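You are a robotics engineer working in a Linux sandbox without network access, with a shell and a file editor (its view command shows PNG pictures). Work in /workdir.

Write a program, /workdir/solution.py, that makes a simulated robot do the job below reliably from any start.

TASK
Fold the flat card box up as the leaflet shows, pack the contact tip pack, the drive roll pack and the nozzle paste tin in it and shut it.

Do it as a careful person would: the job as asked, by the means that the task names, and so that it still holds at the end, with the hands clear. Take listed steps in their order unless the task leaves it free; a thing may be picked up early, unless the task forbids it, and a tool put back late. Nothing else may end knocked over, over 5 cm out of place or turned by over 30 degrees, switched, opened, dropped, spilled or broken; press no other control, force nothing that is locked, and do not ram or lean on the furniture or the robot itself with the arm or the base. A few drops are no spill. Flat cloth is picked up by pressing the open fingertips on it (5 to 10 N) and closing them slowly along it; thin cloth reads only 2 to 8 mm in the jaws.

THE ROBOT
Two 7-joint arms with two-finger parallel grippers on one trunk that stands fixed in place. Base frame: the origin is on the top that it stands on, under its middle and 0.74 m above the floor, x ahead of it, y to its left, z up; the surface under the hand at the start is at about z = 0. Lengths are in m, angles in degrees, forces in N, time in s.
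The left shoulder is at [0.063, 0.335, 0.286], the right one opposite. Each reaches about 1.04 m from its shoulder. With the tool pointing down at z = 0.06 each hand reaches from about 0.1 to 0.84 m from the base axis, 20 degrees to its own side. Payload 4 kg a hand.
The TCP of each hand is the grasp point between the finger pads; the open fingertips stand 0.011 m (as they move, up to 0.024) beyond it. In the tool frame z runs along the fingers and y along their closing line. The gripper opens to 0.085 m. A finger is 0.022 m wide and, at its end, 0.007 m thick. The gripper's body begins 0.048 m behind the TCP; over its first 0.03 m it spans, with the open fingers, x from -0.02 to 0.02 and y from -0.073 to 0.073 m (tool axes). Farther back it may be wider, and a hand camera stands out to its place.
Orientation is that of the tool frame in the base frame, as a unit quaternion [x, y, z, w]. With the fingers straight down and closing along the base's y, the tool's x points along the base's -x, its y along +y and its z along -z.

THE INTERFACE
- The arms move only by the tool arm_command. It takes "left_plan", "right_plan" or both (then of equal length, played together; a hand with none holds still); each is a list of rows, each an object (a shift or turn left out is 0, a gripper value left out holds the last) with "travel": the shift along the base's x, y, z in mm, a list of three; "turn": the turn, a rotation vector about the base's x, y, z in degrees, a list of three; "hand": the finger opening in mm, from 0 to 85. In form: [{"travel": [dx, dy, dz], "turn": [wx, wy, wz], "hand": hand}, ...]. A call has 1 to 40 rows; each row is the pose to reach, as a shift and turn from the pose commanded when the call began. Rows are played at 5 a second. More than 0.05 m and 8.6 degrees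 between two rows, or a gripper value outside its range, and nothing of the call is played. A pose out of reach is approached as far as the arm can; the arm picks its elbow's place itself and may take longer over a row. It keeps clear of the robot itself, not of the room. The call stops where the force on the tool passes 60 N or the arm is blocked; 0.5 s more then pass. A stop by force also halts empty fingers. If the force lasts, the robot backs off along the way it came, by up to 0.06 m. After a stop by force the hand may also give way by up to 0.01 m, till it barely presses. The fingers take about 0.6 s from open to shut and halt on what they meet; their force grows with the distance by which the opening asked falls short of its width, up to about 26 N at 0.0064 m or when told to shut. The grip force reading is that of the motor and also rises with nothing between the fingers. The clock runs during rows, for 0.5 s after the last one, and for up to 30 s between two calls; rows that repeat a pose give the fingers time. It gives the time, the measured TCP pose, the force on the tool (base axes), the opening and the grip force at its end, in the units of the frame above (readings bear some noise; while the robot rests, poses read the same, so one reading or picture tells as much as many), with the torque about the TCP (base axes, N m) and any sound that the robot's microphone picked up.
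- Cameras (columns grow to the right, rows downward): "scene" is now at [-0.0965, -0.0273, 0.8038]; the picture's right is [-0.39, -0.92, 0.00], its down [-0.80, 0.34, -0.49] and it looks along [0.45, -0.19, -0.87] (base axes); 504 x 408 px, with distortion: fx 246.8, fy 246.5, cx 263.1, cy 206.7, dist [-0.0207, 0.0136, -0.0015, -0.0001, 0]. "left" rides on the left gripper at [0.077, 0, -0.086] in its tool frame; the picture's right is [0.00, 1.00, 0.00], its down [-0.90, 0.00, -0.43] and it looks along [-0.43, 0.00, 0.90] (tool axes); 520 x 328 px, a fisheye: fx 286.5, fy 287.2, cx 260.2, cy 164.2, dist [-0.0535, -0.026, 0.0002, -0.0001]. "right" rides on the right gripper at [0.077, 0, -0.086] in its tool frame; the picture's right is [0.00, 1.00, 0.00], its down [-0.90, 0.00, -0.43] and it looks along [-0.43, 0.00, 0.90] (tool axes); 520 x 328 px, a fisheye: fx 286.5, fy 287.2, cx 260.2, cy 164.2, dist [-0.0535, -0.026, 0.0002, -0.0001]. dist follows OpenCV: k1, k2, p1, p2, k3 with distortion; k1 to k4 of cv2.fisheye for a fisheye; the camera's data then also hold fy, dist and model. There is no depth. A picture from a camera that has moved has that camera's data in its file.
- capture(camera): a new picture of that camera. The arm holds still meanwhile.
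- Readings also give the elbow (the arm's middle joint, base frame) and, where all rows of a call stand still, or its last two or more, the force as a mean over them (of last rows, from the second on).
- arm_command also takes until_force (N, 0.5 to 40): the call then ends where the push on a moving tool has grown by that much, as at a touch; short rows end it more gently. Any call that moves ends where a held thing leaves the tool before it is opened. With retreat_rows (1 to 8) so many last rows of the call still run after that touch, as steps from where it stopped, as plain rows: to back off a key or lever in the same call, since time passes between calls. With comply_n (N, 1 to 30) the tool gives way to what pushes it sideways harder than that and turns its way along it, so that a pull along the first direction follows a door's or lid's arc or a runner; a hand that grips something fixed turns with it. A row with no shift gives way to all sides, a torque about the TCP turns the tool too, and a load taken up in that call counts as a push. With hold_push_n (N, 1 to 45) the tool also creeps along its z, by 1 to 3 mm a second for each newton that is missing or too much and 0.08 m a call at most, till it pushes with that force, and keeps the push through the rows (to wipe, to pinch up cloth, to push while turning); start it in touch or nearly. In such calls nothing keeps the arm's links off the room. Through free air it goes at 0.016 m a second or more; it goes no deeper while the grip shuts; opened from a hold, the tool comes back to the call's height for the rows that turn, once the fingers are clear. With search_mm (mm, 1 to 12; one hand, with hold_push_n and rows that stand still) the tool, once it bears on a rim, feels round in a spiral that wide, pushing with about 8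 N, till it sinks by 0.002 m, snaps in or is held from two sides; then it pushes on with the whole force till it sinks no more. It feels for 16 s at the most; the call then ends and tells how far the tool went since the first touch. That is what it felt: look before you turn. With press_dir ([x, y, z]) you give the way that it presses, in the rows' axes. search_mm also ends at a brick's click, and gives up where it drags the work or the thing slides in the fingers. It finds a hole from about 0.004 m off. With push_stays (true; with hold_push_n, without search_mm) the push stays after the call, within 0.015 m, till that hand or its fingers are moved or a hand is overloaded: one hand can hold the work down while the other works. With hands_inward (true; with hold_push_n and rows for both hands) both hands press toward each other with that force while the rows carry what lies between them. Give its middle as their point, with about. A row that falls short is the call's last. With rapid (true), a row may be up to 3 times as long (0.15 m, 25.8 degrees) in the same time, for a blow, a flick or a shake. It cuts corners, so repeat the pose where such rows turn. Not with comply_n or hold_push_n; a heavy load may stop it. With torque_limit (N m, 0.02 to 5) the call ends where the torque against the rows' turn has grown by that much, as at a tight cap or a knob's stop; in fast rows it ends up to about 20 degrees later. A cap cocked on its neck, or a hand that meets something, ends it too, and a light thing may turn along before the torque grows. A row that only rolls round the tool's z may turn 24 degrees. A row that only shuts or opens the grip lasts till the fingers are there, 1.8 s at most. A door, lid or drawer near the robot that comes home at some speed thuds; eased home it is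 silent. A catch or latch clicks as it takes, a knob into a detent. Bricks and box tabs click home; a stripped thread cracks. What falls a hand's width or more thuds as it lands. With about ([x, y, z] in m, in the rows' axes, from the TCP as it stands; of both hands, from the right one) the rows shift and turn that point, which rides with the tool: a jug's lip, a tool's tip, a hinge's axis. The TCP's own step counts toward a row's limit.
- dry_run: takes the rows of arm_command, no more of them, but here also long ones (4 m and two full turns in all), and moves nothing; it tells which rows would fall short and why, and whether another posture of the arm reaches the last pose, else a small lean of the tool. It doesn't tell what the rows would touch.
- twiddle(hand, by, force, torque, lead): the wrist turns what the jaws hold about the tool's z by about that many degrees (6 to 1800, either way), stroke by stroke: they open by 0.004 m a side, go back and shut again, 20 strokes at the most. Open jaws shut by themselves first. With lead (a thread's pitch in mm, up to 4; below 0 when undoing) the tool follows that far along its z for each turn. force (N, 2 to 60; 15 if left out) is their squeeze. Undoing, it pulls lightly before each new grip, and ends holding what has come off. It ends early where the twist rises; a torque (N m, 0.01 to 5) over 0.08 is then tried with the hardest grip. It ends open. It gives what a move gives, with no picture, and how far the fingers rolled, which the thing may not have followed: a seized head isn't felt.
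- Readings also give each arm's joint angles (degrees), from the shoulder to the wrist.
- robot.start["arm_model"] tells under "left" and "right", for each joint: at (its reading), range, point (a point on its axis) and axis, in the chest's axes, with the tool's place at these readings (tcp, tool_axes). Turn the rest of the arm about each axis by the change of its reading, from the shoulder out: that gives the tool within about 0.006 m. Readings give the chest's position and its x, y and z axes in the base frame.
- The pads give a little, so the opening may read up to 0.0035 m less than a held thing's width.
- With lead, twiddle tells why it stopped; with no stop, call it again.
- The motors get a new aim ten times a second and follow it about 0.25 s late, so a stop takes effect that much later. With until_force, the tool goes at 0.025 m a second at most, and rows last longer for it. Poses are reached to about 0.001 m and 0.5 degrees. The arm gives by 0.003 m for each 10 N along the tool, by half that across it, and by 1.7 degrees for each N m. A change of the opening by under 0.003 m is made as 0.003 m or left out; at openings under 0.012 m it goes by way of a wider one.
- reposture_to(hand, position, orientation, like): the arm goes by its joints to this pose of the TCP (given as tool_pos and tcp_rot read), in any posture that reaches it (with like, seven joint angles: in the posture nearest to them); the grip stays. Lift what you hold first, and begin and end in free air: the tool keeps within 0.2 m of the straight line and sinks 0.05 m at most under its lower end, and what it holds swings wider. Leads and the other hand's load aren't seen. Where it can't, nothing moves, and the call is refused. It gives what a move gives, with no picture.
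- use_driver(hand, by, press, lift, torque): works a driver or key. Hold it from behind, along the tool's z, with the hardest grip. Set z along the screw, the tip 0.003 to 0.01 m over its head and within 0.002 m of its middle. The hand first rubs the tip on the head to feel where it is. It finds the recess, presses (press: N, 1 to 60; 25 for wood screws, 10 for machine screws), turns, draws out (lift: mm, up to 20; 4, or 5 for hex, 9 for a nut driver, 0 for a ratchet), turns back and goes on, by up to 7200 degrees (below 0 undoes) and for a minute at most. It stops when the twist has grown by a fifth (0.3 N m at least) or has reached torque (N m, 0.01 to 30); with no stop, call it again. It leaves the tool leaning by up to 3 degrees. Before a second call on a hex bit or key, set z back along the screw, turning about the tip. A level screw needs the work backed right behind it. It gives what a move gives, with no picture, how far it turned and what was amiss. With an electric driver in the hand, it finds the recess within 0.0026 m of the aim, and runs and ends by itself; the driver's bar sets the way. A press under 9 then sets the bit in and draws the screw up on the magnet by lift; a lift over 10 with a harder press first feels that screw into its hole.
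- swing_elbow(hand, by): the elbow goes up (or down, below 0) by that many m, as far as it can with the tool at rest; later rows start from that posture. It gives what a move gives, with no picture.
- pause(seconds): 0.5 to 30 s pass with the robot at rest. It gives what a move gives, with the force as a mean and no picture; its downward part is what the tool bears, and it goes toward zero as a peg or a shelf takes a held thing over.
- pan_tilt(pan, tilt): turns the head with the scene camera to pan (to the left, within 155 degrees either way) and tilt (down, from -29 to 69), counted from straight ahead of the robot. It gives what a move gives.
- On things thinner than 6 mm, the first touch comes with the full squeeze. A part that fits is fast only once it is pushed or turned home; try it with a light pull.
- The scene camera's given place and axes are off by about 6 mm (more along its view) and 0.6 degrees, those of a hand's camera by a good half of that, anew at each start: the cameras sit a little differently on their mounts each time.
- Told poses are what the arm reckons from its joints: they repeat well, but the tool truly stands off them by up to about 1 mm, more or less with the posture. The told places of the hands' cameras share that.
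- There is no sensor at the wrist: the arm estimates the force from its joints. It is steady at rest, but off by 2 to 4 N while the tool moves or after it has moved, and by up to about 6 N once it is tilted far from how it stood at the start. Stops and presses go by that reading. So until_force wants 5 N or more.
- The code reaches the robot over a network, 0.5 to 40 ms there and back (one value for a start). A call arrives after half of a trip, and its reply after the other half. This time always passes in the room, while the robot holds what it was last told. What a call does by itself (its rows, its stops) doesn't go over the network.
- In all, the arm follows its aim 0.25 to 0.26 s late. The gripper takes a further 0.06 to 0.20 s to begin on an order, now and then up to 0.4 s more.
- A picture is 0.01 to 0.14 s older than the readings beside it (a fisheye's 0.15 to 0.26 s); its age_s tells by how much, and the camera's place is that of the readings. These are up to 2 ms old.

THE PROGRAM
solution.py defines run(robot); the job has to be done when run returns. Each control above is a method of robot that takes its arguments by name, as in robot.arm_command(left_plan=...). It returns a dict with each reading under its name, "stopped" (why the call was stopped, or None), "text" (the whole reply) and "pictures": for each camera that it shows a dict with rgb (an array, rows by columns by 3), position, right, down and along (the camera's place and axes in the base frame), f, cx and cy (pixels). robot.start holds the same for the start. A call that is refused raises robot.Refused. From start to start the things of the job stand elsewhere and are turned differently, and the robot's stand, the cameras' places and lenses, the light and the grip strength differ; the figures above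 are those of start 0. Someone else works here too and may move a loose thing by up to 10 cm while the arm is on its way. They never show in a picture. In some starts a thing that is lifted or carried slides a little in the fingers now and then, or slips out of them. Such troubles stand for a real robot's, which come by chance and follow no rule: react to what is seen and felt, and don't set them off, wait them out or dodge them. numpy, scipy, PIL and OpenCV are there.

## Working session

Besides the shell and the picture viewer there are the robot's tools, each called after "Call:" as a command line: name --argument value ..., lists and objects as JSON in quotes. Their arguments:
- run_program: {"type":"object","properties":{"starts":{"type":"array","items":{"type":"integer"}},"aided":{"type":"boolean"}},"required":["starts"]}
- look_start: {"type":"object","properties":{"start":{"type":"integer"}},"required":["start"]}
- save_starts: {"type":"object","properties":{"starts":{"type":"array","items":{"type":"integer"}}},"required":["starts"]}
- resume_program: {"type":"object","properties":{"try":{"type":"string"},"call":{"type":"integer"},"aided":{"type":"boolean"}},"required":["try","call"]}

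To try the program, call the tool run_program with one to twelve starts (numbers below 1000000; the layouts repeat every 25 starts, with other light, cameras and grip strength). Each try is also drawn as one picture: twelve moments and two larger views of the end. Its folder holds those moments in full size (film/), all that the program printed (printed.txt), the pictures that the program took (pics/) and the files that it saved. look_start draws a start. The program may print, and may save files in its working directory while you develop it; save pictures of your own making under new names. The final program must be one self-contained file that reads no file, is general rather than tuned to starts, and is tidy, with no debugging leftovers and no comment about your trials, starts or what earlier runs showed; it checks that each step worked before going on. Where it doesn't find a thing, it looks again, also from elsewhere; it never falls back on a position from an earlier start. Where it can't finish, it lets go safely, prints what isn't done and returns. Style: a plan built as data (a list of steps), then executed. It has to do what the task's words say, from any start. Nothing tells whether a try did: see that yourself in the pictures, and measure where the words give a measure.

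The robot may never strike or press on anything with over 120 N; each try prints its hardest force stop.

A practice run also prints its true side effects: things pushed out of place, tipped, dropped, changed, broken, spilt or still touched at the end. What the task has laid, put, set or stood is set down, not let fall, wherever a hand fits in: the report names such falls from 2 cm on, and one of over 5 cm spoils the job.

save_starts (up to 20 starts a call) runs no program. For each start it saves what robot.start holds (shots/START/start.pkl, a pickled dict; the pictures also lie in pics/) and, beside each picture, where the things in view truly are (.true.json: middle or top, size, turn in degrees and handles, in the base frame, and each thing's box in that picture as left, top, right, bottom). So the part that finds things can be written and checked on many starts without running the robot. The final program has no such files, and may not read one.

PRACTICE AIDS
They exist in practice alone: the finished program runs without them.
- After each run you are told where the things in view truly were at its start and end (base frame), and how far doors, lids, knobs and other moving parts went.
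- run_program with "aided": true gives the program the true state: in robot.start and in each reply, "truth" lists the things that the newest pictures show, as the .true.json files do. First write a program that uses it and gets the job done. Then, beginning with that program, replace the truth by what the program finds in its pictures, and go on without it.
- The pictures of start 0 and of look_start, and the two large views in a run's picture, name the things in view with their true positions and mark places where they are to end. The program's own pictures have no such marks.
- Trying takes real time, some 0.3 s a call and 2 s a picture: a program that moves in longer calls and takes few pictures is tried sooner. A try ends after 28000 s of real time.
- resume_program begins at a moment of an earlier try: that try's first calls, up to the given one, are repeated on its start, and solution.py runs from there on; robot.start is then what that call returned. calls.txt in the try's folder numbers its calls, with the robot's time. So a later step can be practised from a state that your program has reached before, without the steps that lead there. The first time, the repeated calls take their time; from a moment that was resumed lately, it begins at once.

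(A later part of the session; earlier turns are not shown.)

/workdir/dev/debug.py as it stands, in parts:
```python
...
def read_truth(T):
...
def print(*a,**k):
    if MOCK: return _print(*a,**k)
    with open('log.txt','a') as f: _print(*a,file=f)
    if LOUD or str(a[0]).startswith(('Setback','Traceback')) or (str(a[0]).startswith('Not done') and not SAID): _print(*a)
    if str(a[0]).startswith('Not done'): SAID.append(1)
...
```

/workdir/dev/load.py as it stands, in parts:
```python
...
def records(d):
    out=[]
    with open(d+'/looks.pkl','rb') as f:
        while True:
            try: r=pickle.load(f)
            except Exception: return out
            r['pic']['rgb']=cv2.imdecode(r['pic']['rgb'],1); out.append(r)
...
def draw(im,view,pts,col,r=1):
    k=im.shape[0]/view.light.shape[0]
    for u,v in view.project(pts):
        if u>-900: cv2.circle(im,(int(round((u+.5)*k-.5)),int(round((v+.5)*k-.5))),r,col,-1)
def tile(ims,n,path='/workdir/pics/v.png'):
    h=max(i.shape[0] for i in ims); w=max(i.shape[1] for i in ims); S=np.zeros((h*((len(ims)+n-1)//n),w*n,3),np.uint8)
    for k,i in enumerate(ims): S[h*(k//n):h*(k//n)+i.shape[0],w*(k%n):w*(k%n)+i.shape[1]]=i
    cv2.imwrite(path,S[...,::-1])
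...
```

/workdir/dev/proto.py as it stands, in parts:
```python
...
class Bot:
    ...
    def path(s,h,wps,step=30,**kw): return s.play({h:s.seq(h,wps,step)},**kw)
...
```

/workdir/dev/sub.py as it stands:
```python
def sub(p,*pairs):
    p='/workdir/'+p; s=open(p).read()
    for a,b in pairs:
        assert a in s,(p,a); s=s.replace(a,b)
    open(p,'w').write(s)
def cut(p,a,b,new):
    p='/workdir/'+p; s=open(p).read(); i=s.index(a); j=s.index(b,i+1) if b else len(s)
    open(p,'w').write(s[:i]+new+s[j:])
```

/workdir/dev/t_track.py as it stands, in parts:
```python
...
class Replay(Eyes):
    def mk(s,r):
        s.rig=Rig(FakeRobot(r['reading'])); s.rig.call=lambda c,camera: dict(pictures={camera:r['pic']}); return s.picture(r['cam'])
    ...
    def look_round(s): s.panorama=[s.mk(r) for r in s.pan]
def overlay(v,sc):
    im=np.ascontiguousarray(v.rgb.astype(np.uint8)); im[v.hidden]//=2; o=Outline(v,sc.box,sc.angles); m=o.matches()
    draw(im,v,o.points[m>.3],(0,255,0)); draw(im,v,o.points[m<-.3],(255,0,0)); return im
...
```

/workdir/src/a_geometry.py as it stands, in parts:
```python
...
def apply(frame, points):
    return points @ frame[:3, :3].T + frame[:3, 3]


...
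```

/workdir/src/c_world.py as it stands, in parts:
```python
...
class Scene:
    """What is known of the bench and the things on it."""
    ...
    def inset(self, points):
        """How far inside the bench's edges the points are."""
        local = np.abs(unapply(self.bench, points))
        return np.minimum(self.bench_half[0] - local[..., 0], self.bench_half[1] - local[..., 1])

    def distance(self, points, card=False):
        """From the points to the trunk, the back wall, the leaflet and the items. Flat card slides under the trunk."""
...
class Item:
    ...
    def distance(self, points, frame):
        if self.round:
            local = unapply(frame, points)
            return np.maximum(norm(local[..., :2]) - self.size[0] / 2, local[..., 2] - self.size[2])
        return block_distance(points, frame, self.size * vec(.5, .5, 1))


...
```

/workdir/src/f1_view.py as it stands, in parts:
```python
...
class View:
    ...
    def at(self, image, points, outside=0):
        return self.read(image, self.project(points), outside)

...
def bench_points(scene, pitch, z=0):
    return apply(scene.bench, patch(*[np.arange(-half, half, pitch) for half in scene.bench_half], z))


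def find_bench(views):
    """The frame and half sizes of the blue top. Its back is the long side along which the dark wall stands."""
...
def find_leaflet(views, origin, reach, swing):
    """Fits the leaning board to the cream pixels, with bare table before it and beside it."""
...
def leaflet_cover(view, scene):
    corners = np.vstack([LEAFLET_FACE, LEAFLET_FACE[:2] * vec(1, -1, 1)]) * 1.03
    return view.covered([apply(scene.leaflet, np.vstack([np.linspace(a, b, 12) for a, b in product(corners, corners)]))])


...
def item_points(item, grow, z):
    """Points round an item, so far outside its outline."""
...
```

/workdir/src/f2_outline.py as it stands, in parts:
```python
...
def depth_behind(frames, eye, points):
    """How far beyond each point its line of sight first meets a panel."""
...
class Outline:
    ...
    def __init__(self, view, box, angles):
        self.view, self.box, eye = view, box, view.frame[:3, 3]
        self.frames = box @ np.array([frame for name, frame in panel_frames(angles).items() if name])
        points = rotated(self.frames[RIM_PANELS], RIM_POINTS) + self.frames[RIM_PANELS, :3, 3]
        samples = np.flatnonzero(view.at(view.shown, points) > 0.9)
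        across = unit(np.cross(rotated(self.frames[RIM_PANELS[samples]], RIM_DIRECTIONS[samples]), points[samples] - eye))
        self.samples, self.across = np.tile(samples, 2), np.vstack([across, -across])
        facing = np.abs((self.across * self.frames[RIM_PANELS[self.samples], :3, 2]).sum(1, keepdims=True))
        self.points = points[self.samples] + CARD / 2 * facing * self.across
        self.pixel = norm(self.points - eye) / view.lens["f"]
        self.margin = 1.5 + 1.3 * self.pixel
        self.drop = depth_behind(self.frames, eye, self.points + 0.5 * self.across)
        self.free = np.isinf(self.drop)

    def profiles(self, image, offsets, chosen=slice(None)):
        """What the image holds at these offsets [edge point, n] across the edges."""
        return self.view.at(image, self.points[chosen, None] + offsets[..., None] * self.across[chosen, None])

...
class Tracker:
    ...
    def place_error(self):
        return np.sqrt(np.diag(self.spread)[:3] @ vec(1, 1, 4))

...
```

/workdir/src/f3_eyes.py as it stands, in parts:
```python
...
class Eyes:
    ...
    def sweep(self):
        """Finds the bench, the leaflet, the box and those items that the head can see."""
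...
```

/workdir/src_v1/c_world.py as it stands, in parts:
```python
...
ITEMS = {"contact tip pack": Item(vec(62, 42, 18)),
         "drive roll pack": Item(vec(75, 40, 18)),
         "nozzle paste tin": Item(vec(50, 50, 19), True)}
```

```bash
cd /workdir && cat src/d_plan.py
```

```text
# ---------------------------------------------------------------- choosing postures and routes

@dataclass
class Way:
    """One way for a hand to do something: the poses that it passes, in the frame of the thing."""
    poses: np.ndarray
    opening: float = 0
    cost: float = 0
    detail: dict = field(default_factory=dict)
    hand: str = None
    joints: np.ndarray = None
    merit: float = -9


def rate(hand, ways, frame, scene):
    """Those of the ways that the hand can take, best first, each with its posture and merit."""
    poses = frame @ np.array([way.poses for way in ways])
    opening = np.array([way.opening for way in ways], float)[:, None]
    span = norm(poses[..., :3, 3] - WRIST_TO_TIP * poses[..., :3, 2] - SHOULDER[hand])
    kept = np.flatnonzero((span.min(1) > 255) & (span.max(1) < 722))
    if not len(kept):
        return []
    room = (scene.distance(hand_balls(poses[kept], opening[kept])) - HAND_BALLS[:, 3]).min((1, 2))
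    tips = poses[kept][..., :3, 3]
    room = np.minimum(room, np.where(tips[..., 2] < 2 * CARD, scene.inset(tips) - 10, np.inf).min(1))
    kept, room = kept[room > 6], room[room > 6]
    if not len(kept):
        return []
    joints, elbow, spare = inverse(hand, poses[kept])
    for k in range(1, joints.shape[1]):
        flipped = np.abs(joints[:, k, :, 0, 4] - joints[:, k - 1, :, 0, 4]) > 90
        joints[:, k] = np.where(flipped[..., None, None], joints[:, k, :, ::-1], joints[:, k])
    margin = (np.minimum(joints - JOINT_LOW, JOINT_HIGH - joints) * vec(1, 1, 1, 3, 1, 1, 1)).min((1, 4))
    jump = np.abs(np.diff(joints[..., :5], axis=1, prepend=joints[:, :1, ..., :5])).max((1, 4))
    jump = np.maximum(jump, np.abs(np.diff(joints[..., 6], axis=1, prepend=joints[:, :1, ..., 6])).max(1) - 90)
    arm_room = (scene.distance(arm_balls(hand, poses[kept][:, :, None], elbow)) - ARM_RADIUS).min((1, 3))
    slack = np.minimum(np.minimum(margin / 25, (75 - jump) / 30), arm_room[..., None] / 40)
    slack = np.minimum(slack, np.minimum(np.minimum(room / 22, spare.min(1) / 45), 1)[:, None, None])
    twist = np.abs(joints[..., 4]).max(1)
    merit = np.where(slack > 0.28, slack - np.abs(SWIVELS)[:, None] / 250 - twist / 900, -9).reshape(len(kept), -1)
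    joints = joints.reshape(joints.shape[:2] + (-1, 7))
    rated = [replace(ways[index], hand=hand, joints=joints[k, :, merit[k].argmax()], merit=merit[k].max() - ways[index].cost)
             for k, index in enumerate(kept) if merit[k].max() > -9]
    return sorted(rated, key=lambda way: -way.merit)


def best_single(ways, frame, scene, hands=HANDS):
    rated = [way for hand in hands for way in rate(hand, ways, frame, scene)[:1]]
    return max(rated, key=lambda way: way.merit, default=None)


@dataclass
class Choice:
    work: Way = None
    hold: Way = None
    merit: float = -9


def best_pair(works, holds, frame, scene):
    """The best working way and holding way that are in line and leave room for each other."""
    best = Choice()
    for hand in HANDS:
        workers = rate(hand, works, frame, scene)[:12]
        holders = rate(OTHER[hand], holds, frame, scene) if workers and workers[0].merit > best.merit else []
        if not holders:
            continue
        waiting, held = [body_balls(OTHER[hand], np.array([way.joints[k] for way in holders]), 0) for k in (0, -1)]
        spots, merits = np.array([way.poses[1][:3, 3] for way in holders]), np.array([way.merit for way in holders])
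        for work in workers:
            aside = np.abs(unapply(work.detail["frame"], spots)[:, 1]) if "frame" in work.detail else 0 * merits
            fit = np.flatnonzero((aside < 16) & (merits + 0.1 > best.merit))[:120]
            if work.merit > best.merit and len(fit):
                bodies = body_balls(hand, work.joints, work.opening)
                gap = np.minimum(body_gap(bodies, held[fit]).min(0), body_gap(bodies[:1], waiting[fit])[0])
                merit = np.minimum(np.minimum(work.merit, merits[fit] + 0.1), gap / 30) + 0.05 * (merits[fit] - 1)
                merit[gap < 9] = -9
                if merit.max() > best.merit:
                    best = Choice(work, holders[fit[merit.argmax()]], merit.max())
    return best


GOOD, FAIR = 0.42, 0.08
FOOTING = np.array([(-45, -40, 0), (45, -40, 0), (-45, 50, 0), (45, 50, 0), (0, 95, 0)], float)


@dataclass
class Job:
    """A piece of work on the box: its ways, the holds that go with it and the shapes that the box takes."""
    works: list
    holds: list
    states: list
    footing: np.ndarray = field(default_factory=lambda: FOOTING)
    hands: tuple = HANDS
    moves_with_box: bool = True

    @cached_property
    def card(self):
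        return np.unique(np.vstack([card_points(angles, 20) for angles in self.states]).round(), axis=0)

    def choose(self, box, scene):
        raised = self.card[self.card[:, 2] > CARD]
        if scene.distance(apply(box, raised)).min() < 5 or scene.inset(apply(box, self.footing)).min() < 0:
            return Choice()
        if self.holds:
            return best_pair(self.works, self.holds, box, scene)
        work = best_single(self.works, box, scene, self.hands)
        return Choice(work, None, work.merit) if work else Choice()


def find_slide(start, goal, grips, scene):
    """The best way to slide the box straight from one place to another by one of the grips, if there is one."""
    distance, angle = apart(start, goal)
    frames = np.array([between(start, goal, share) for share in np.linspace(0, 1, int(distance / 12 + angle / 3) + 2)])
    room = scene.distance(placed(frames, card_points(scene.angles)), card=True)
    inset = scene.inset(placed(frames, FOOTING)).min(1)
    if (room < np.minimum(room[0] - 2, 5)).any() or inset.min() < min(inset[0] - 2, 8):
        return None
    keys = [between(start, goal, share) for share in np.linspace(0, 1, int(angle / 30 + distance / 120) + 3)]
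    ways = [replace(grip, poses=np.array([keys[0] @ grip.poses[0]] + [key @ grip.poses[1] for key in keys]
                                         + [keys[-1] @ grip.poses[0]]), detail={"grip": grip.poses[1], "goal": goal})
            for grip in grips]
    best = best_single(ways, np.eye(4), scene)
    return best if best and best.merit > FAIR else None


class Stations:
    """The places before the trunk to which the box could be slid, on a grid of x, y and yaw around where it lies."""
    PITCH = 15
    # A rough hand: x, distance behind the tip and radius of its balls; the last is the wrist.
    BALLS = np.array([(0, 30, 16), (0, 110, 52), (66, 150, 42), (0, WRIST_TO_TIP, 54)])

    def __init__(self, scene, grips, turning):
        self.scene, self.grips = scene, grips
        self.corner = shifted(scene.bench, -scene.bench[:3, :2] @ (scene.bench_half + 90))
        cells = np.mgrid[tuple(slice(0, size, self.PITCH) for size in (*(2 * scene.bench_half + 180), 380))]
        self.field = scene.distance(apply(self.corner, np.moveaxis(cells, 0, -1)), card=True)
        steps = np.arange(-550, 551, 22)
        frames = grid_frames(scene.box, steps, steps, np.arange(0, 360 if turning else 1, 9))
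        self.shape, self.frames = frames.shape[:3], frames.reshape(-1, 4, 4)
        self.start = np.ravel_multi_index((len(steps) // 2, len(steps) // 2, 0), self.shape)

        inset = scene.inset(placed(self.frames, FOOTING)).min(1)
        nodes = np.flatnonzero((inset >= min(inset[self.start] - 1, 10)) & (self.frames[:, 0, 3] >= min(scene.box[0, 3] - 20, 100)))
        room = self.room(nodes, card_points(scene.angles, 30))
        away = norm(np.array(np.unravel_index(nodes, self.shape)[:2]).T - len(steps) // 2)
        free = room >= np.minimum(room[nodes == self.start][0] - 1 + 3 * np.maximum(away - 2, 0), 6)
        nodes, room = nodes[free], room[free]
        movable = np.max([self.promise(hand, grips, nodes) for hand in HANDS], 0) > 0.25
        toll = np.full(len(self.frames), np.inf)
        toll[nodes[movable]] = 1 + np.clip((30 - room[movable]) / 10, 0, 3)
        self.effort = np.full(len(self.frames), np.inf)
        self.effort[self.start] = 0
        for _ in range(90):
            nearest = ndimage.minimum_filter(self.effort.reshape(self.shape), 3, mode=("nearest", "nearest", "wrap"))
            self.effort = np.minimum(self.effort, nearest.ravel() + toll)

    def gaps(self, points):
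        cells = np.moveaxis(unapply(self.corner, points), -1, 0) / self.PITCH
        return ndimage.map_coordinates(self.field, cells, order=1, mode="nearest")

    def room(self, nodes, points):
        return np.concatenate([self.gaps(placed(self.frames[part], points)).min(1)
                               for part in np.array_split(nodes, len(nodes) // 2000 + 1)])

    def promise(self, hand, ways, nodes):
        """A quick guess at the merit of the hand's best way at each of the nodes."""
        best = np.zeros(len(nodes))
        for index in np.random.default_rng(0).permutation(len(ways))[:14]:
            way = ways[index]
            balls = placed(way.poses[1::2], np.column_stack([self.BALLS[:, 0], 0 * self.BALLS[:, 0], -self.BALLS[:, 1]]))
            span = norm(placed(self.frames[nodes], balls[:, -1]) - SHOULDER[hand])
            merit = np.minimum(np.minimum(span.min(1) - 250, 735 - span.max(1)) / 45, 1) - way.cost
            better = np.flatnonzero(merit > best)
            room = self.gaps(placed(self.frames[nodes[better]], balls.reshape(-1, 3))) - np.tile(self.BALLS[:, 2], len(balls))
            best[better] = np.maximum(best[better], np.minimum(merit[better], room.min(1) / 22))
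        return best

    def prospect(self, job, nodes):
        """The same for a whole job."""
        merit = np.zeros(len(nodes))
        able = np.flatnonzero(self.scene.inset(placed(self.frames[nodes], np.vstack([FOOTING, job.footing]))).min(1) > 8)
        able = able[self.room(nodes[able], job.card[job.card[:, 2] > CARD][::7]) > 8]
        for hand in job.hands:
            work = self.promise(hand, job.works, nodes[able])
            fit, work = able[work > 0], work[work > 0]
            hold = self.promise(OTHER[hand], job.holds, nodes[fit]) if job.holds else 1
            merit[fit] = np.maximum(merit[fit], np.minimum(work, hold + 0.15))
        return np.minimum(merit, 0.8)

    def slides(self, node):
        """Straight slides that lead to the node, if there are any."""
        path, moves = [node], np.array(list(product((0, -1, 1), repeat=3)))
        while path[-1] != self.start:
            around = np.ravel_multi_index((np.unravel_index(path[-1], self.shape) + moves).T, self.shape, ("clip", "clip", "wrap"))
            path.append(around[self.effort[around].argmin()])
        slides, done = [], len(path) - 1
        while done > 0:
            for ahead in np.unique(np.linspace(0, done - 1, 8).astype(int)):
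                slide = find_slide(self.frames[path[done]], self.frames[path[ahead]], self.grips, self.scene)
                if slide:
                    break
            else:
                return None
            slides, done = slides + [slide], ahead
        return slides

    def find(self, jobs, later, least, margin):
        """Slides to a place with that margin round the walls, where one of the jobs has more than the least merit."""
        nodes, card = np.flatnonzero(np.isfinite(self.effort)), card_points(self.scene.angles, 30)
        room = self.room(nodes, np.vstack([card[card[:, 2] > CARD], 60 * Z]))
        prospects = np.array([self.prospect(job, nodes) for job in jobs])
        kept = (prospects.max(0) > 0.2) & (room > margin)
        if not kept.any():
            return None
        nodes, prospects = nodes[kept], prospects[:, kept]
        rank = (prospects.max(0) + prospects.sum(0) + 0.5 * sum(self.prospect(job, nodes) for job in later)
                + np.minimum(room[kept], 45) / 80 - self.effort[nodes] / 40)
        cells, best = np.array(np.unravel_index(nodes, self.shape)).T, None
        for attempt in range(70):
            k = rank.argmax()
            merit = max(jobs[j].choose(self.frames[nodes[k]], self.scene).merit for j in np.argsort(-prospects[:, k])[:2])
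            slides = self.slides(nodes[k]) if merit > least else None
            if slides:
                best, least = slides, merit + 0.05
            if best and (least > GOOD + 0.15 or (least > GOOD and attempt > 20)):
                break
            rank -= 0.5 * (np.abs(cells - cells[k]).max(1) <= 1) + 0.1 * (np.abs(cells - cells[k]).max(1) <= 3)
            rank[k] = -np.inf
        return best


class Router:
    """Finds joint-space routes for one arm through free air."""
    WEIGHTS = vec(1, 1, 1, 1, .5, .6, .3)
    rng = np.random.default_rng(0)

    def __init__(self, hand, scene, opening, other_body, caution):
        self.hand, self.scene, self.opening, self.other_body, self.caution = hand, scene, opening, other_body, caution

    def room(self, joints):
        balls = body_balls(self.hand, joints, self.opening)
        gaps = np.minimum(self.scene.distance(balls), balls[..., 2])
        if self.scene.box is not None:
            low = balls[..., 2] < 330
            gaps[low] = np.minimum(gaps[low], self.scene.box_distance(balls[low]))
        own = norm(balls[:, :-12, None] - balls[:, None, -4:]).min(-1) - ARM_RADIUS
        gaps[:, :-12] = np.minimum(gaps[:, :-12], own)
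        return np.minimum((gaps - BALL_RADII).min(-1), body_gap(balls, self.other_body[None])[:, 0] - self.caution)

    def advance(self, first, last):
        """The postures on the way while there is ample room, or as much as at an end of the route that is near."""
        samples = np.linspace(first, last, int(np.abs(last - first).max() / 2.5) + 2)
        wanted = np.min([least + 0.8 * np.abs(samples - end).max(-1) for end, least in self.ends], 0)
        free = self.room(samples) >= np.minimum(wanted, 30)
        return samples if free.all() else samples[:max(free.argmin() - 1, 1)]

    def clear(self, first, last):
        return np.array_equal(self.advance(first, last)[-1], last)

    def guess(self, near, toward):
        """A posture to try: one that lifts the hand from near where it is, or any between the two, roughly."""
        if self.rng.random() < 0.5:
            guess = near + self.rng.random(7) * (toward - near) + self.rng.normal(0, 30, 7)
        else:
            joints = near + self.rng.uniform(0, 0.7) * (self.rng.random() < 0.5) * (toward - near)
            target = shifted(forward(self.hand, joints)[0], self.rng.normal(0, 60, 3) + self.rng.uniform(30, 260) * Z)
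            guess = nearest_posture(self.hand, target @ pose(np.zeros(3), turn(self.rng.normal(size=3), self.rng.uniform(0, 25))), joints)
        return np.clip(guess, JOINT_LOW + 8, JOINT_HIGH - 8)

    def route(self, start, goal, attempts):
        """Grows a tree of routes from either end till they meet."""
        self.ends = list(zip((start, goal), self.room(np.array([start, goal])) - 3))
        if body_gap(body_balls(self.hand, goal[None], self.opening), self.other_body[None]).min() < 3:
            return None
        if self.clear(start, goal):
            return [start, goal]
        trees = ([[start]], [[goal]])
        for attempt in range(attempts):
            mine, theirs = trees[attempt % 2], trees[1 - attempt % 2]
            aim, branches = self.guess(mine[self.rng.integers(len(mine))][-1], theirs[0][0]), []
            for tree in (mine, theirs):
                branch = tree[norm((np.array([branch[-1] for branch in tree]) - aim) * self.WEIGHTS).argmin()]
                way = self.advance(branch[-1], aim)
                if len(way) < 2:
                    break
                aim = way[-1]
                tree.append(branch + [aim])
                branches.append(tree[-1])
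            if len(branches) == 2 and np.array_equal(branches[0][-1], aim):
                return self.shortened((branches[0] + branches[1][-2::-1])[::1 - 2 * (attempt % 2)])
        return None

    def shortened(self, route):
        for _ in range(40):
            first, last = np.sort(self.rng.uniform(0, len(route) - 1, 2))
            a, b = [route[int(at)] + at % 1 * (route[int(at) + 1] - route[int(at)]) for at in (first, last)]
            if int(first) < int(last) and self.clear(a, b):
                route = route[:int(first) + 1] + [a, b] + route[int(last) + 1:]
        kept, at = route[:1], 0
        while at < len(route) - 1:
            at = next(k for k in range(len(route) - 1, at, -1) if k == at + 1 or self.clear(route[at], route[k]))
            kept.append(route[at])
        return kept

    def strides(self, route):
        """The route in strides so short that the tool keeps near the straight line of each."""
        stops = []
        for a, b in zip(route, route[1:]):
            tips = forward(self.hand, np.linspace(a, b, 9))[0][:, :3, 3]
            bow = rod_distance(tips, tips[0], tips[-1] + 1e-3, 0).max()
            if bow > 90 or tips[:, 2].min() < tips[[0, -1], 2].min() - 25 or np.abs(b - a).max() > 120:
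                stops += self.strides([a, (a + b) / 2, b])
            else:
                stops.append(b)
        return stops
```

```bash
cd /workdir && export OMP_NUM_THREADS=1 OPENBLAS_NUM_THREADS=1 && (python3 dev/t_track.py -q runs/068_start{2,3,5} > /tmp/a.txt 2>&1 & python3 dev/t_track.py -q runs/068_start{9,16,21} > /tmp/b.txt 2>&1; wait; cat /tmp/a.txt /tmp/b.txt | cut -c1-200)
```

```text
  1 1 post LOST 0.22 sd 31.4 err [0. 0.] 0.0  0.9s
  2 1 post ok0 0.84 sd 4.7 err [5.8 1. ] -0.4  0.1s
  3 1 post LOST 0.31 sd 26.4 err [0. 0.] 0.0  0.7s
  20 2 post ok0 0.87 sd 1.0 err [-0.8  0.3] -0.1  Lbear 92(92) c0? 0.7s
  62 2 post ok0 0.97 sd 0.8 err [ 0.3 -0.2] 0.6  back 93(88) c128 lid 92(92) c81 flap 80(88) c4 1.2s
068_start2 mean err [1.19, 0.89] sweep box [  1.4 116.1] -178.6 con MISSED dri 3.5/5 noz 10.3/0 leaflet 9.2 0.5 | con 1.0/-1 dri 2.0/-0 noz 1.2/0
  1 1 post LOST 0.71 sd 31.4 err [0. 0.] 0.0  0.8s
  3 1 post LOST 0.72 sd 26.4 err [0. 0.] 0.0  0.7s
  4 1 post LOST 0.68 sd 37.0 err [0. 0.] 0.0  1.0s
  5 2 pre LOST 0.64 sd 45.2 err [0. 0.] 0.0  0.9s
  6 2 post LOST 0.12 sd 52.4 err [0. 0.] 0.0  4.0s
  7 1 pre ok0 0.90 sd 4.0 err [ 0.5 -3.2] 0.6  0.1s
068_start3 mean err [0.79, 0.9] sweep box [ 1.4 -7.3] 0.2 con 24.1/83 dri 17.3/2 noz 24.5/0 leaflet 14.1 0.8 | con 2.8/-0 dri 1.6/-0 noz 3.6/0
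  1 1 post LOST 0.19 sd 31.4 err [0. 0.] 0.0  1.1s
  2 1 post ok0 0.96 sd 4.7 err [3.8 2.1] -0.4  0.1s
  3 1 post ok0 0.81 sd 3.4 err [3.2 2.4] -0.3  0.1s
  7 1 pre ok1 0.78 sd 1.7 err [-0.8  1.4] -0.1  Rside 92(93) c44 Rbear -41(-41) c15 Rfear -42(-41) c0? 1.1s
  16 2 post ok0 0.90 sd 1.0 err [1.5 0.3] -0.1  Rfear -48(93) c2? 0.5s
  43 2 post ok0 0.97 sd 1.1 err [-0.2 -2.7] -0.1  Rwing 93(92) c-10? 0.4s
068_start5 mean err [1.39, 0.9] sweep box [  7.4 126.1] -178.1 con MISSED dri 8.3/6 noz 12.5/0 leaflet 7.8 0.5 | con 2.0/-1 con 0.7/0 con 0.8/0 dri 1.8/-1 noz 1.0/0
  1 1 post LOST 0.47 sd 31.4 err [0. 0.] 0.0  0.9s
  2 1 post LOST 0.62 sd 40.8 err [0. 0.] 0.0  0.8s
  3 1 post ok0 0.78 sd 4.9 err [3.7 2.4] 0.2  0.1s
  4 1 post LOST 0.73 sd 26.4 err [0. 0.] 0.0  1.1s
  5 1 pre ok0 0.82 sd 4.5 err [-2.4  2. ] -0.2  0.1s
  6 1 post LOST 0.05 sd 64.4 err [0. 0.] 0.0  0.9s
  7 1 pre LOST 0.72 sd 69.5 err [0. 0.] 0.0  0.8s
  8 1 post LOST 0.04 sd 94.6 err [0. 0.] 0.0  0.8s
  9 2 pre ok0 0.94 sd 3.6 err [-0.1 -3.2] -0.2  0.1s
  38 2 post ok0 0.96 sd 1.1 err [-0.2  0.7] -0.3  back 6(6) c97 lid 9(10) c62 flap 45(41) c17 1.1s
068_start9 mean err [1.16, 0.87] sweep box [ 3.6 -0.8] 0.2 con 10.8/6 dri 11.4/10 noz 0.5/0 | con 2.0/1 dri 2.1/0 noz 2.4/0
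  1 1 post LOST 0.63 sd 26.2 err [0. 0.] 0.0  0.7s
  2 1 post ok0 0.85 sd 4.8 err [-2.3 -5.1] -0.4  0.1s
  3 1 post LOST 0.72 sd 26.4 err [0. 0.] 0.0  0.7s
  4 1 post LOST 0.53 sd 37.1 err [0. 0.] 0.0  1.0s
  5 2 pre LOST 0.75 sd 45.3 err [0. 0.] 0.0  1.0s
  6 2 post ok0 0.76 sd 3.0 err [1.8 0.2] -0.2  Lside 95(91) c-10? Lbear -37(-37) c2 Lfear -36(-37) c11 1.3s
  9 2 pre ok0 0.93 sd 1.2 err [-0.1  2.7] -0.2  0.1s
  35 1 pre LOST 0.00 sd 26.0 err [0. 0.] 0.0  1.5s
  36 1 post LOST 0.00 sd 39.8 err [0. 0.] 0.0  1.3s
068_start16 mean err [0.89, 0.85] sweep box [0.1 3. ] -0.8 con 4.8/-0 dri 8.3/-1 noz 11.5/0 leaflet 2.4 0.1 |
  1 1 post LOST 0.69 sd 26.5 err [0. 0.] 0.0  0.9s
  2 1 post ok0 0.88 sd 4.7 err [2.  5.9] 0.5  0.1s
068_start21 mean err [1.05, 0.92] sweep box [-6.1 -2.7] -0.0 con 11.5/-2 dri 9.3/-5 noz 10.4/0 leaflet 6.8 0.7 | con 0.6/-0 dri 2.3/-0 noz 3.1/0
```

```bash
cd /workdir && export OMP_NUM_THREADS=1 OPENBLAS_NUM_THREADS=1 && cat > dev/t_start.py <<'E'
import sys; sys.path.insert(0,'/workdir/dev')
from t_track import *
d=sys.argv[1]; R=records(d); sc=Scene(); E=Replay(None,sc); E.pan=R[:5]; E.sweep(); print(E.tracker.match, E.tracker.place_error())
ims=[overlay(v,sc) for v in E.panorama if v.at(v.shown,sc.box[None,:3,3])[0]>.1 or v.at(v.shown,apply(sc.box,200*Y)[None])[0]>.1][:2]
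for r in R[5:9]: ims.append(overlay(E.mk(r),sc))
tile(ims,3)
E
python3 dev/t_start.py runs/068_start3
```

```text
0.6296296296296297 17.69350163195516
```

View /workdir/pics/v.png

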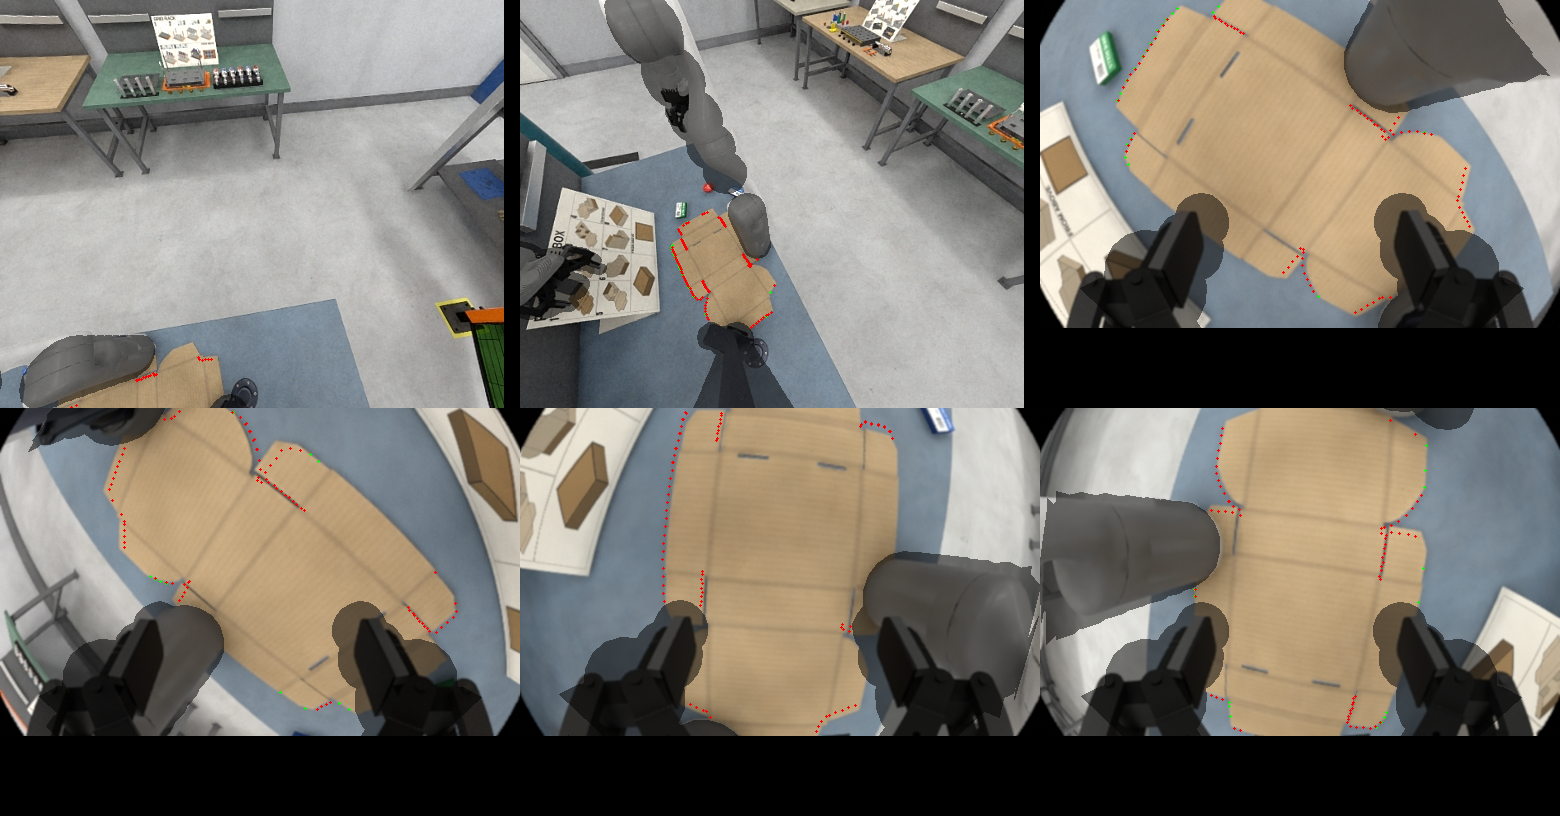

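```bash
cd /workdir && export OMP_NUM_THREADS=1 OPENBLAS_NUM_THREADS=1 && python3 - <<'E'
import sys; sys.path.insert(0,'dev')
from sub import *
sub('src/f2_outline.py',("""        self.free = np.isinf(self.drop)
""","""        self.free = np.isinf(self.drop)
        beyond = (self.points + (self.margin[:, None] + 1) * self.across)[self.free]
        self.drop[self.free] = depth_behind(self.frames, eye, beyond)
        self.free = np.isinf(self.drop)
"""))
E
(python3 dev/t_track.py -q runs/068_start{2,3,5} > /tmp/a.txt 2>&1 & python3 dev/t_track.py -q runs/068_start{9,16,21} > /tmp/b.txt 2>&1; wait; cat /tmp/a.txt /tmp/b.txt | cut -c1-200)
```

```text
  1 1 post LOST 0.27 sd 31.4 err [0. 0.] 0.0  0.9s
  2 1 post ok0 0.97 sd 4.7 err [5.8 1. ] -0.4  0.1s
  20 2 post ok0 0.93 sd 1.0 err [-0.4  0.5] -0.1  Lbear -15(92) c3? 0.6s
  62 2 post ok0 0.97 sd 0.8 err [ 0.3 -0.2] 0.6  back 93(88) c129 lid 92(92) c81 flap 80(88) c4 1.0s
068_start2 mean err [1.21, 0.94] sweep box [  1.4 116.1] -178.6 con MISSED dri 3.5/5 noz 10.3/0 leaflet 9.2 0.5 | con 1.0/-1 dri 2.0/-0 noz 1.2/0
068_start3 mean err [0.8, 0.96] sweep box [ 0.3 -2.2] 0.3 con 2.8/-0 dri 2.7/-3 noz 11.7/0 leaflet 6.2 0.8 | con 2.8/-0 dri 1.6/-0 noz 3.6/0
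  1 1 post LOST 0.23 sd 31.4 err [0. 0.] 0.0  0.9s
  2 1 post ok0 0.96 sd 4.7 err [3.8 2.1] -0.4  0.1s
  3 1 post ok0 0.95 sd 3.4 err [3.2 2.4] -0.3  0.1s
  16 2 post ok0 0.96 sd 1.0 err [1.7 0.3] -0.1  Rfear -39(93) c2? 0.7s
  43 2 post ok0 0.97 sd 1.1 err [-0.2 -2.6] -0.2  Rwing 93(92) c-10? 0.5s
  60 2 post ok0 0.97 sd 0.8 err [-0.4 -0.3] 0.5  back 93(88) c112 lid 92(92) c64 flap 80(88) c2 0.9s
068_start5 mean err [1.37, 0.93] sweep box [  7.4 126.1] -178.1 con MISSED dri 8.3/6 noz 12.5/0 leaflet 7.8 0.5 | con 2.0/-1 con 1.3/0 con 0.8/0 dri 1.6/-3 noz 1.0/0
  22 2 post ok0 0.79 sd 1.1 err [-0.1 -1.3] -0.3  Rfear -27(92) c0? 0.8s
  38 2 post ok0 0.96 sd 1.0 err [-0.2  1. ] -0.3  back 6(6) c97 lid 9(10) c61 flap 46(41) c17 1.2s
068_start9 mean err [1.05, 0.94] sweep box [ 0.5 -3.1] 0.9 con 1.5/1 dri 3.5/-3 noz 6.2/0 | con 2.0/1 dri 1.8/0 noz 2.7/0
068_start16 mean err [0.77, 0.95] sweep box [0.1 3. ] -0.8 con 3.3/-0 dri 6.9/-4 noz 9.4/0 leaflet 1.4 0.1 |
  1 1 post ok0 0.97 sd 2.7 err [-3.5 -2. ] 0.3  0.1s
068_start21 mean err [0.96, 0.96] sweep box [-6.1 -2.7] -0.0 con 1.2/-5 dri 1.9/-5 noz 9.1/0 leaflet 4.2 0.1 | con 0.6/-0 dri 2.3/-0 noz 3.1/0
```

```bash
cd /workdir && export OMP_NUM_THREADS=1 OPENBLAS_NUM_THREADS=1 && cat > dev/t_start.py <<'E'
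import sys; sys.path.insert(0,'/workdir/dev')
from t_track import *
ims=[]
for d in sys.argv[1:]:
    R=records(d); sc=Scene(); E=Replay(None,sc); E.pan=R[:5]; E.sweep(); print(E.tracker.match, E.tracker.place_error()); T0=read_truth(sum([r['truth'] for r in R[:12]],[]))
    for v in E.panorama[1:4]:
        im=overlay(v,sc)
        for n,f in T0['items'].items(): draw(im,v,apply(f,item_points(ITEMS[n],8,18)),(255,255,0),0)
        ims.append(im)
tile(ims,3)
E
python3 dev/t_start.py runs/068_start{2,5}
```

```text
0.599009900990099 17.69350163195516
0.643979057591623 17.69350163195516
```

View /workdir/pics/v.png

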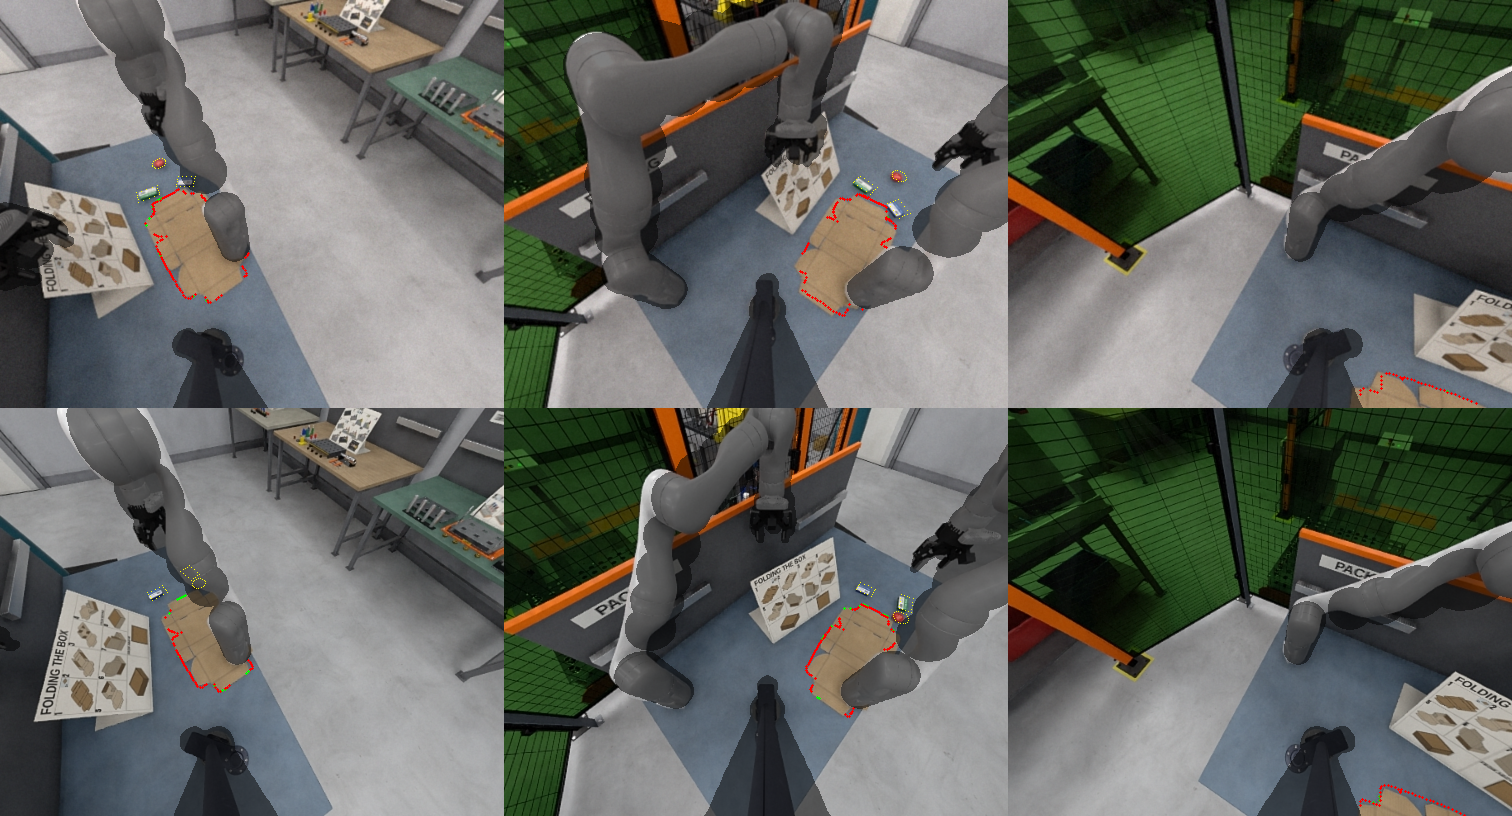

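```bash
cd /workdir && export OMP_NUM_THREADS=1 OPENBLAS_NUM_THREADS=1 && ls runs | tr '\n' ' ' | cut -c1-1500; echo; grep -h "MOVED\|ITEM" runs/06[78]_*/log.txt | awk '{ if (match($0,/MOVED \[ *(-?[0-9.]+) +(-?[0-9.]+)/,m)) { if (m[1]*m[1]+m[2]*m[2]>400) print } else print }' 2>/dev/null | head -20; cat > dev/t_tint.py <<'E'
import sys; sys.path.insert(0,'/workdir/dev')
from t_track import *
for d in sorted(glob.glob('runs/06[278]_start*')):
    try: R=records(d)
    except Exception: continue
    if len(R)<5: continue
    sc=Scene(); E=Replay(None,sc); E.pan=R[:5]; E.look_round(); T0=read_truth(sum([r['truth'] for r in R[:12]],[]))
    sc.bench,sc.bench_half=find_bench(E.panorama); sc.leaflet=find_leaflet(E.panorama,sc.bench,sc.bench_half-90,40)[0]
    spots=bench_points(sc,5,14); spots=spots[sc.inset(spots)>25]; out=[]
    for n,f in T0['items'].items():
        t=ITEMS[n].tint; a=b=-9; own=ITEMS[n].distance(spots,f)<25
        for v in E.panorama:
            m=(t[0]*v.warmth+t[1]*v.green)*(v.light>.15); m=np.where(v.hidden|leaflet_cover(v,sc),0,m); m=ndimage.percentile_filter(m,60,3); x=v.at(m,spots)
            a=max(a,x[own].max()); b=max(b,x[~own].max())
        out.append(f'{n[:3]} {a:.2f}/{b:.2f}')
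    print(d[5:],*sorted(out))
E
python3 dev/t_tint.py
```

```text
002_start1 004_start2 005_start9 006_start12 007_start12 008_start12 009_start12 010_start12 011_start12 012_start12 013_start12 014_start12 015_start12 016_start18 017_start9 018_start12 019_start12 019_start37 020_start12 021_start12 022_start12 023_start12 024_start12 025_start12 026_start12 027_start12 028_start12 029_start12 030_start12 031_start12 032_start12 033_start12 034_start12 035_start12 036_start12 037_start12 038_start12 039_start12 040_start12 041_start12 042_start12 043_start12 044_start12 045_start12 046_start12 047_start12 048_start12 049_start12 050_start12 050_start3 050_start5 051_start12 052_start12 053_start12 054_start12 055_start12 056_start12 057_start12 058_start12 059_start12 060_start12 061_start0 061_start1 061_start13 061_start4 062_start1 062_start13 062_start16 062_start17 062_start18 062_start20 062_start9 063_start12 063_start19 063_start21 063_start4 064_start12 065_start12 066_start12 067_start0 067_start1 067_start16 067_start21 067_start22 067_start23 067_start4 067_start9 068_start16 068_start2 068_start21 068_start3 068_start5 068_start9 

062_start1 con 1.24/0.33 dri 0.41/0.08 noz 0.39/0.09
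062_start13 con 1.00/0.42 dri 0.35/0.09 noz 0.66/0.05
062_start16 con 1.07/0.30 dri 0.39/0.09 noz 0.34/0.05
062_start17 con 1.13/0.36 dri 0.62/0.10 noz 0.66/0.05
062_start18 con 1.06/0.37 dri 0.46/0.04 noz 0.68/0.14
062_start20 con 0.60/0.47 dri 0.72/0.11 noz 0.00/0.09
062_start9 con 1.04/0.43 dri 0.50/0.06 noz 0.69/0.08
067_start0 con 0.72/0.42 dri 0.68/0.07 noz 0.58/0.06
067_start1 con 1.22/0.33 dri 0.40/0.09 noz 0.37/0.08
067_start16 con 1.10/0.31 dri 0.38/0.09 noz 0.33/0.04
067_start21 con 1.27/0.48 dri 0.79/0.08 noz 0.69/0.09
067_start22 con 1.18/1.01 dri 1.00/0.46 noz 0.62/0.08
067_start23 con 1.33/0.55 dri 0.91/0.55 noz 0.63/0.18
067_start4 con 0.59/0.41 dri 0.46/0.09 noz 0.60/0.07
067_start9 con 1.07/0.44 dri 0.49/0.06 noz 0.68/0.08
068_start16 con 1.07/0.30 dri 0.39/0.09 noz 0.33/0.04
068_start2 con 0.57/0.44 dri 0.56/0.11 noz 0.54/0.11
068_start21 con 1.26/0.48 dri 0.81/0.08 noz 0.70/0.09
068_start3 con 0.63/0.41 dri 0.51/0.09 noz 0.53/0.09
068_start5 con 0.72/0.40 dri 0.41/0.09 noz 0.60/0.06
068_start9 con 1.05/0.44 dri 0.50/0.05 noz 0.68/0.08
```

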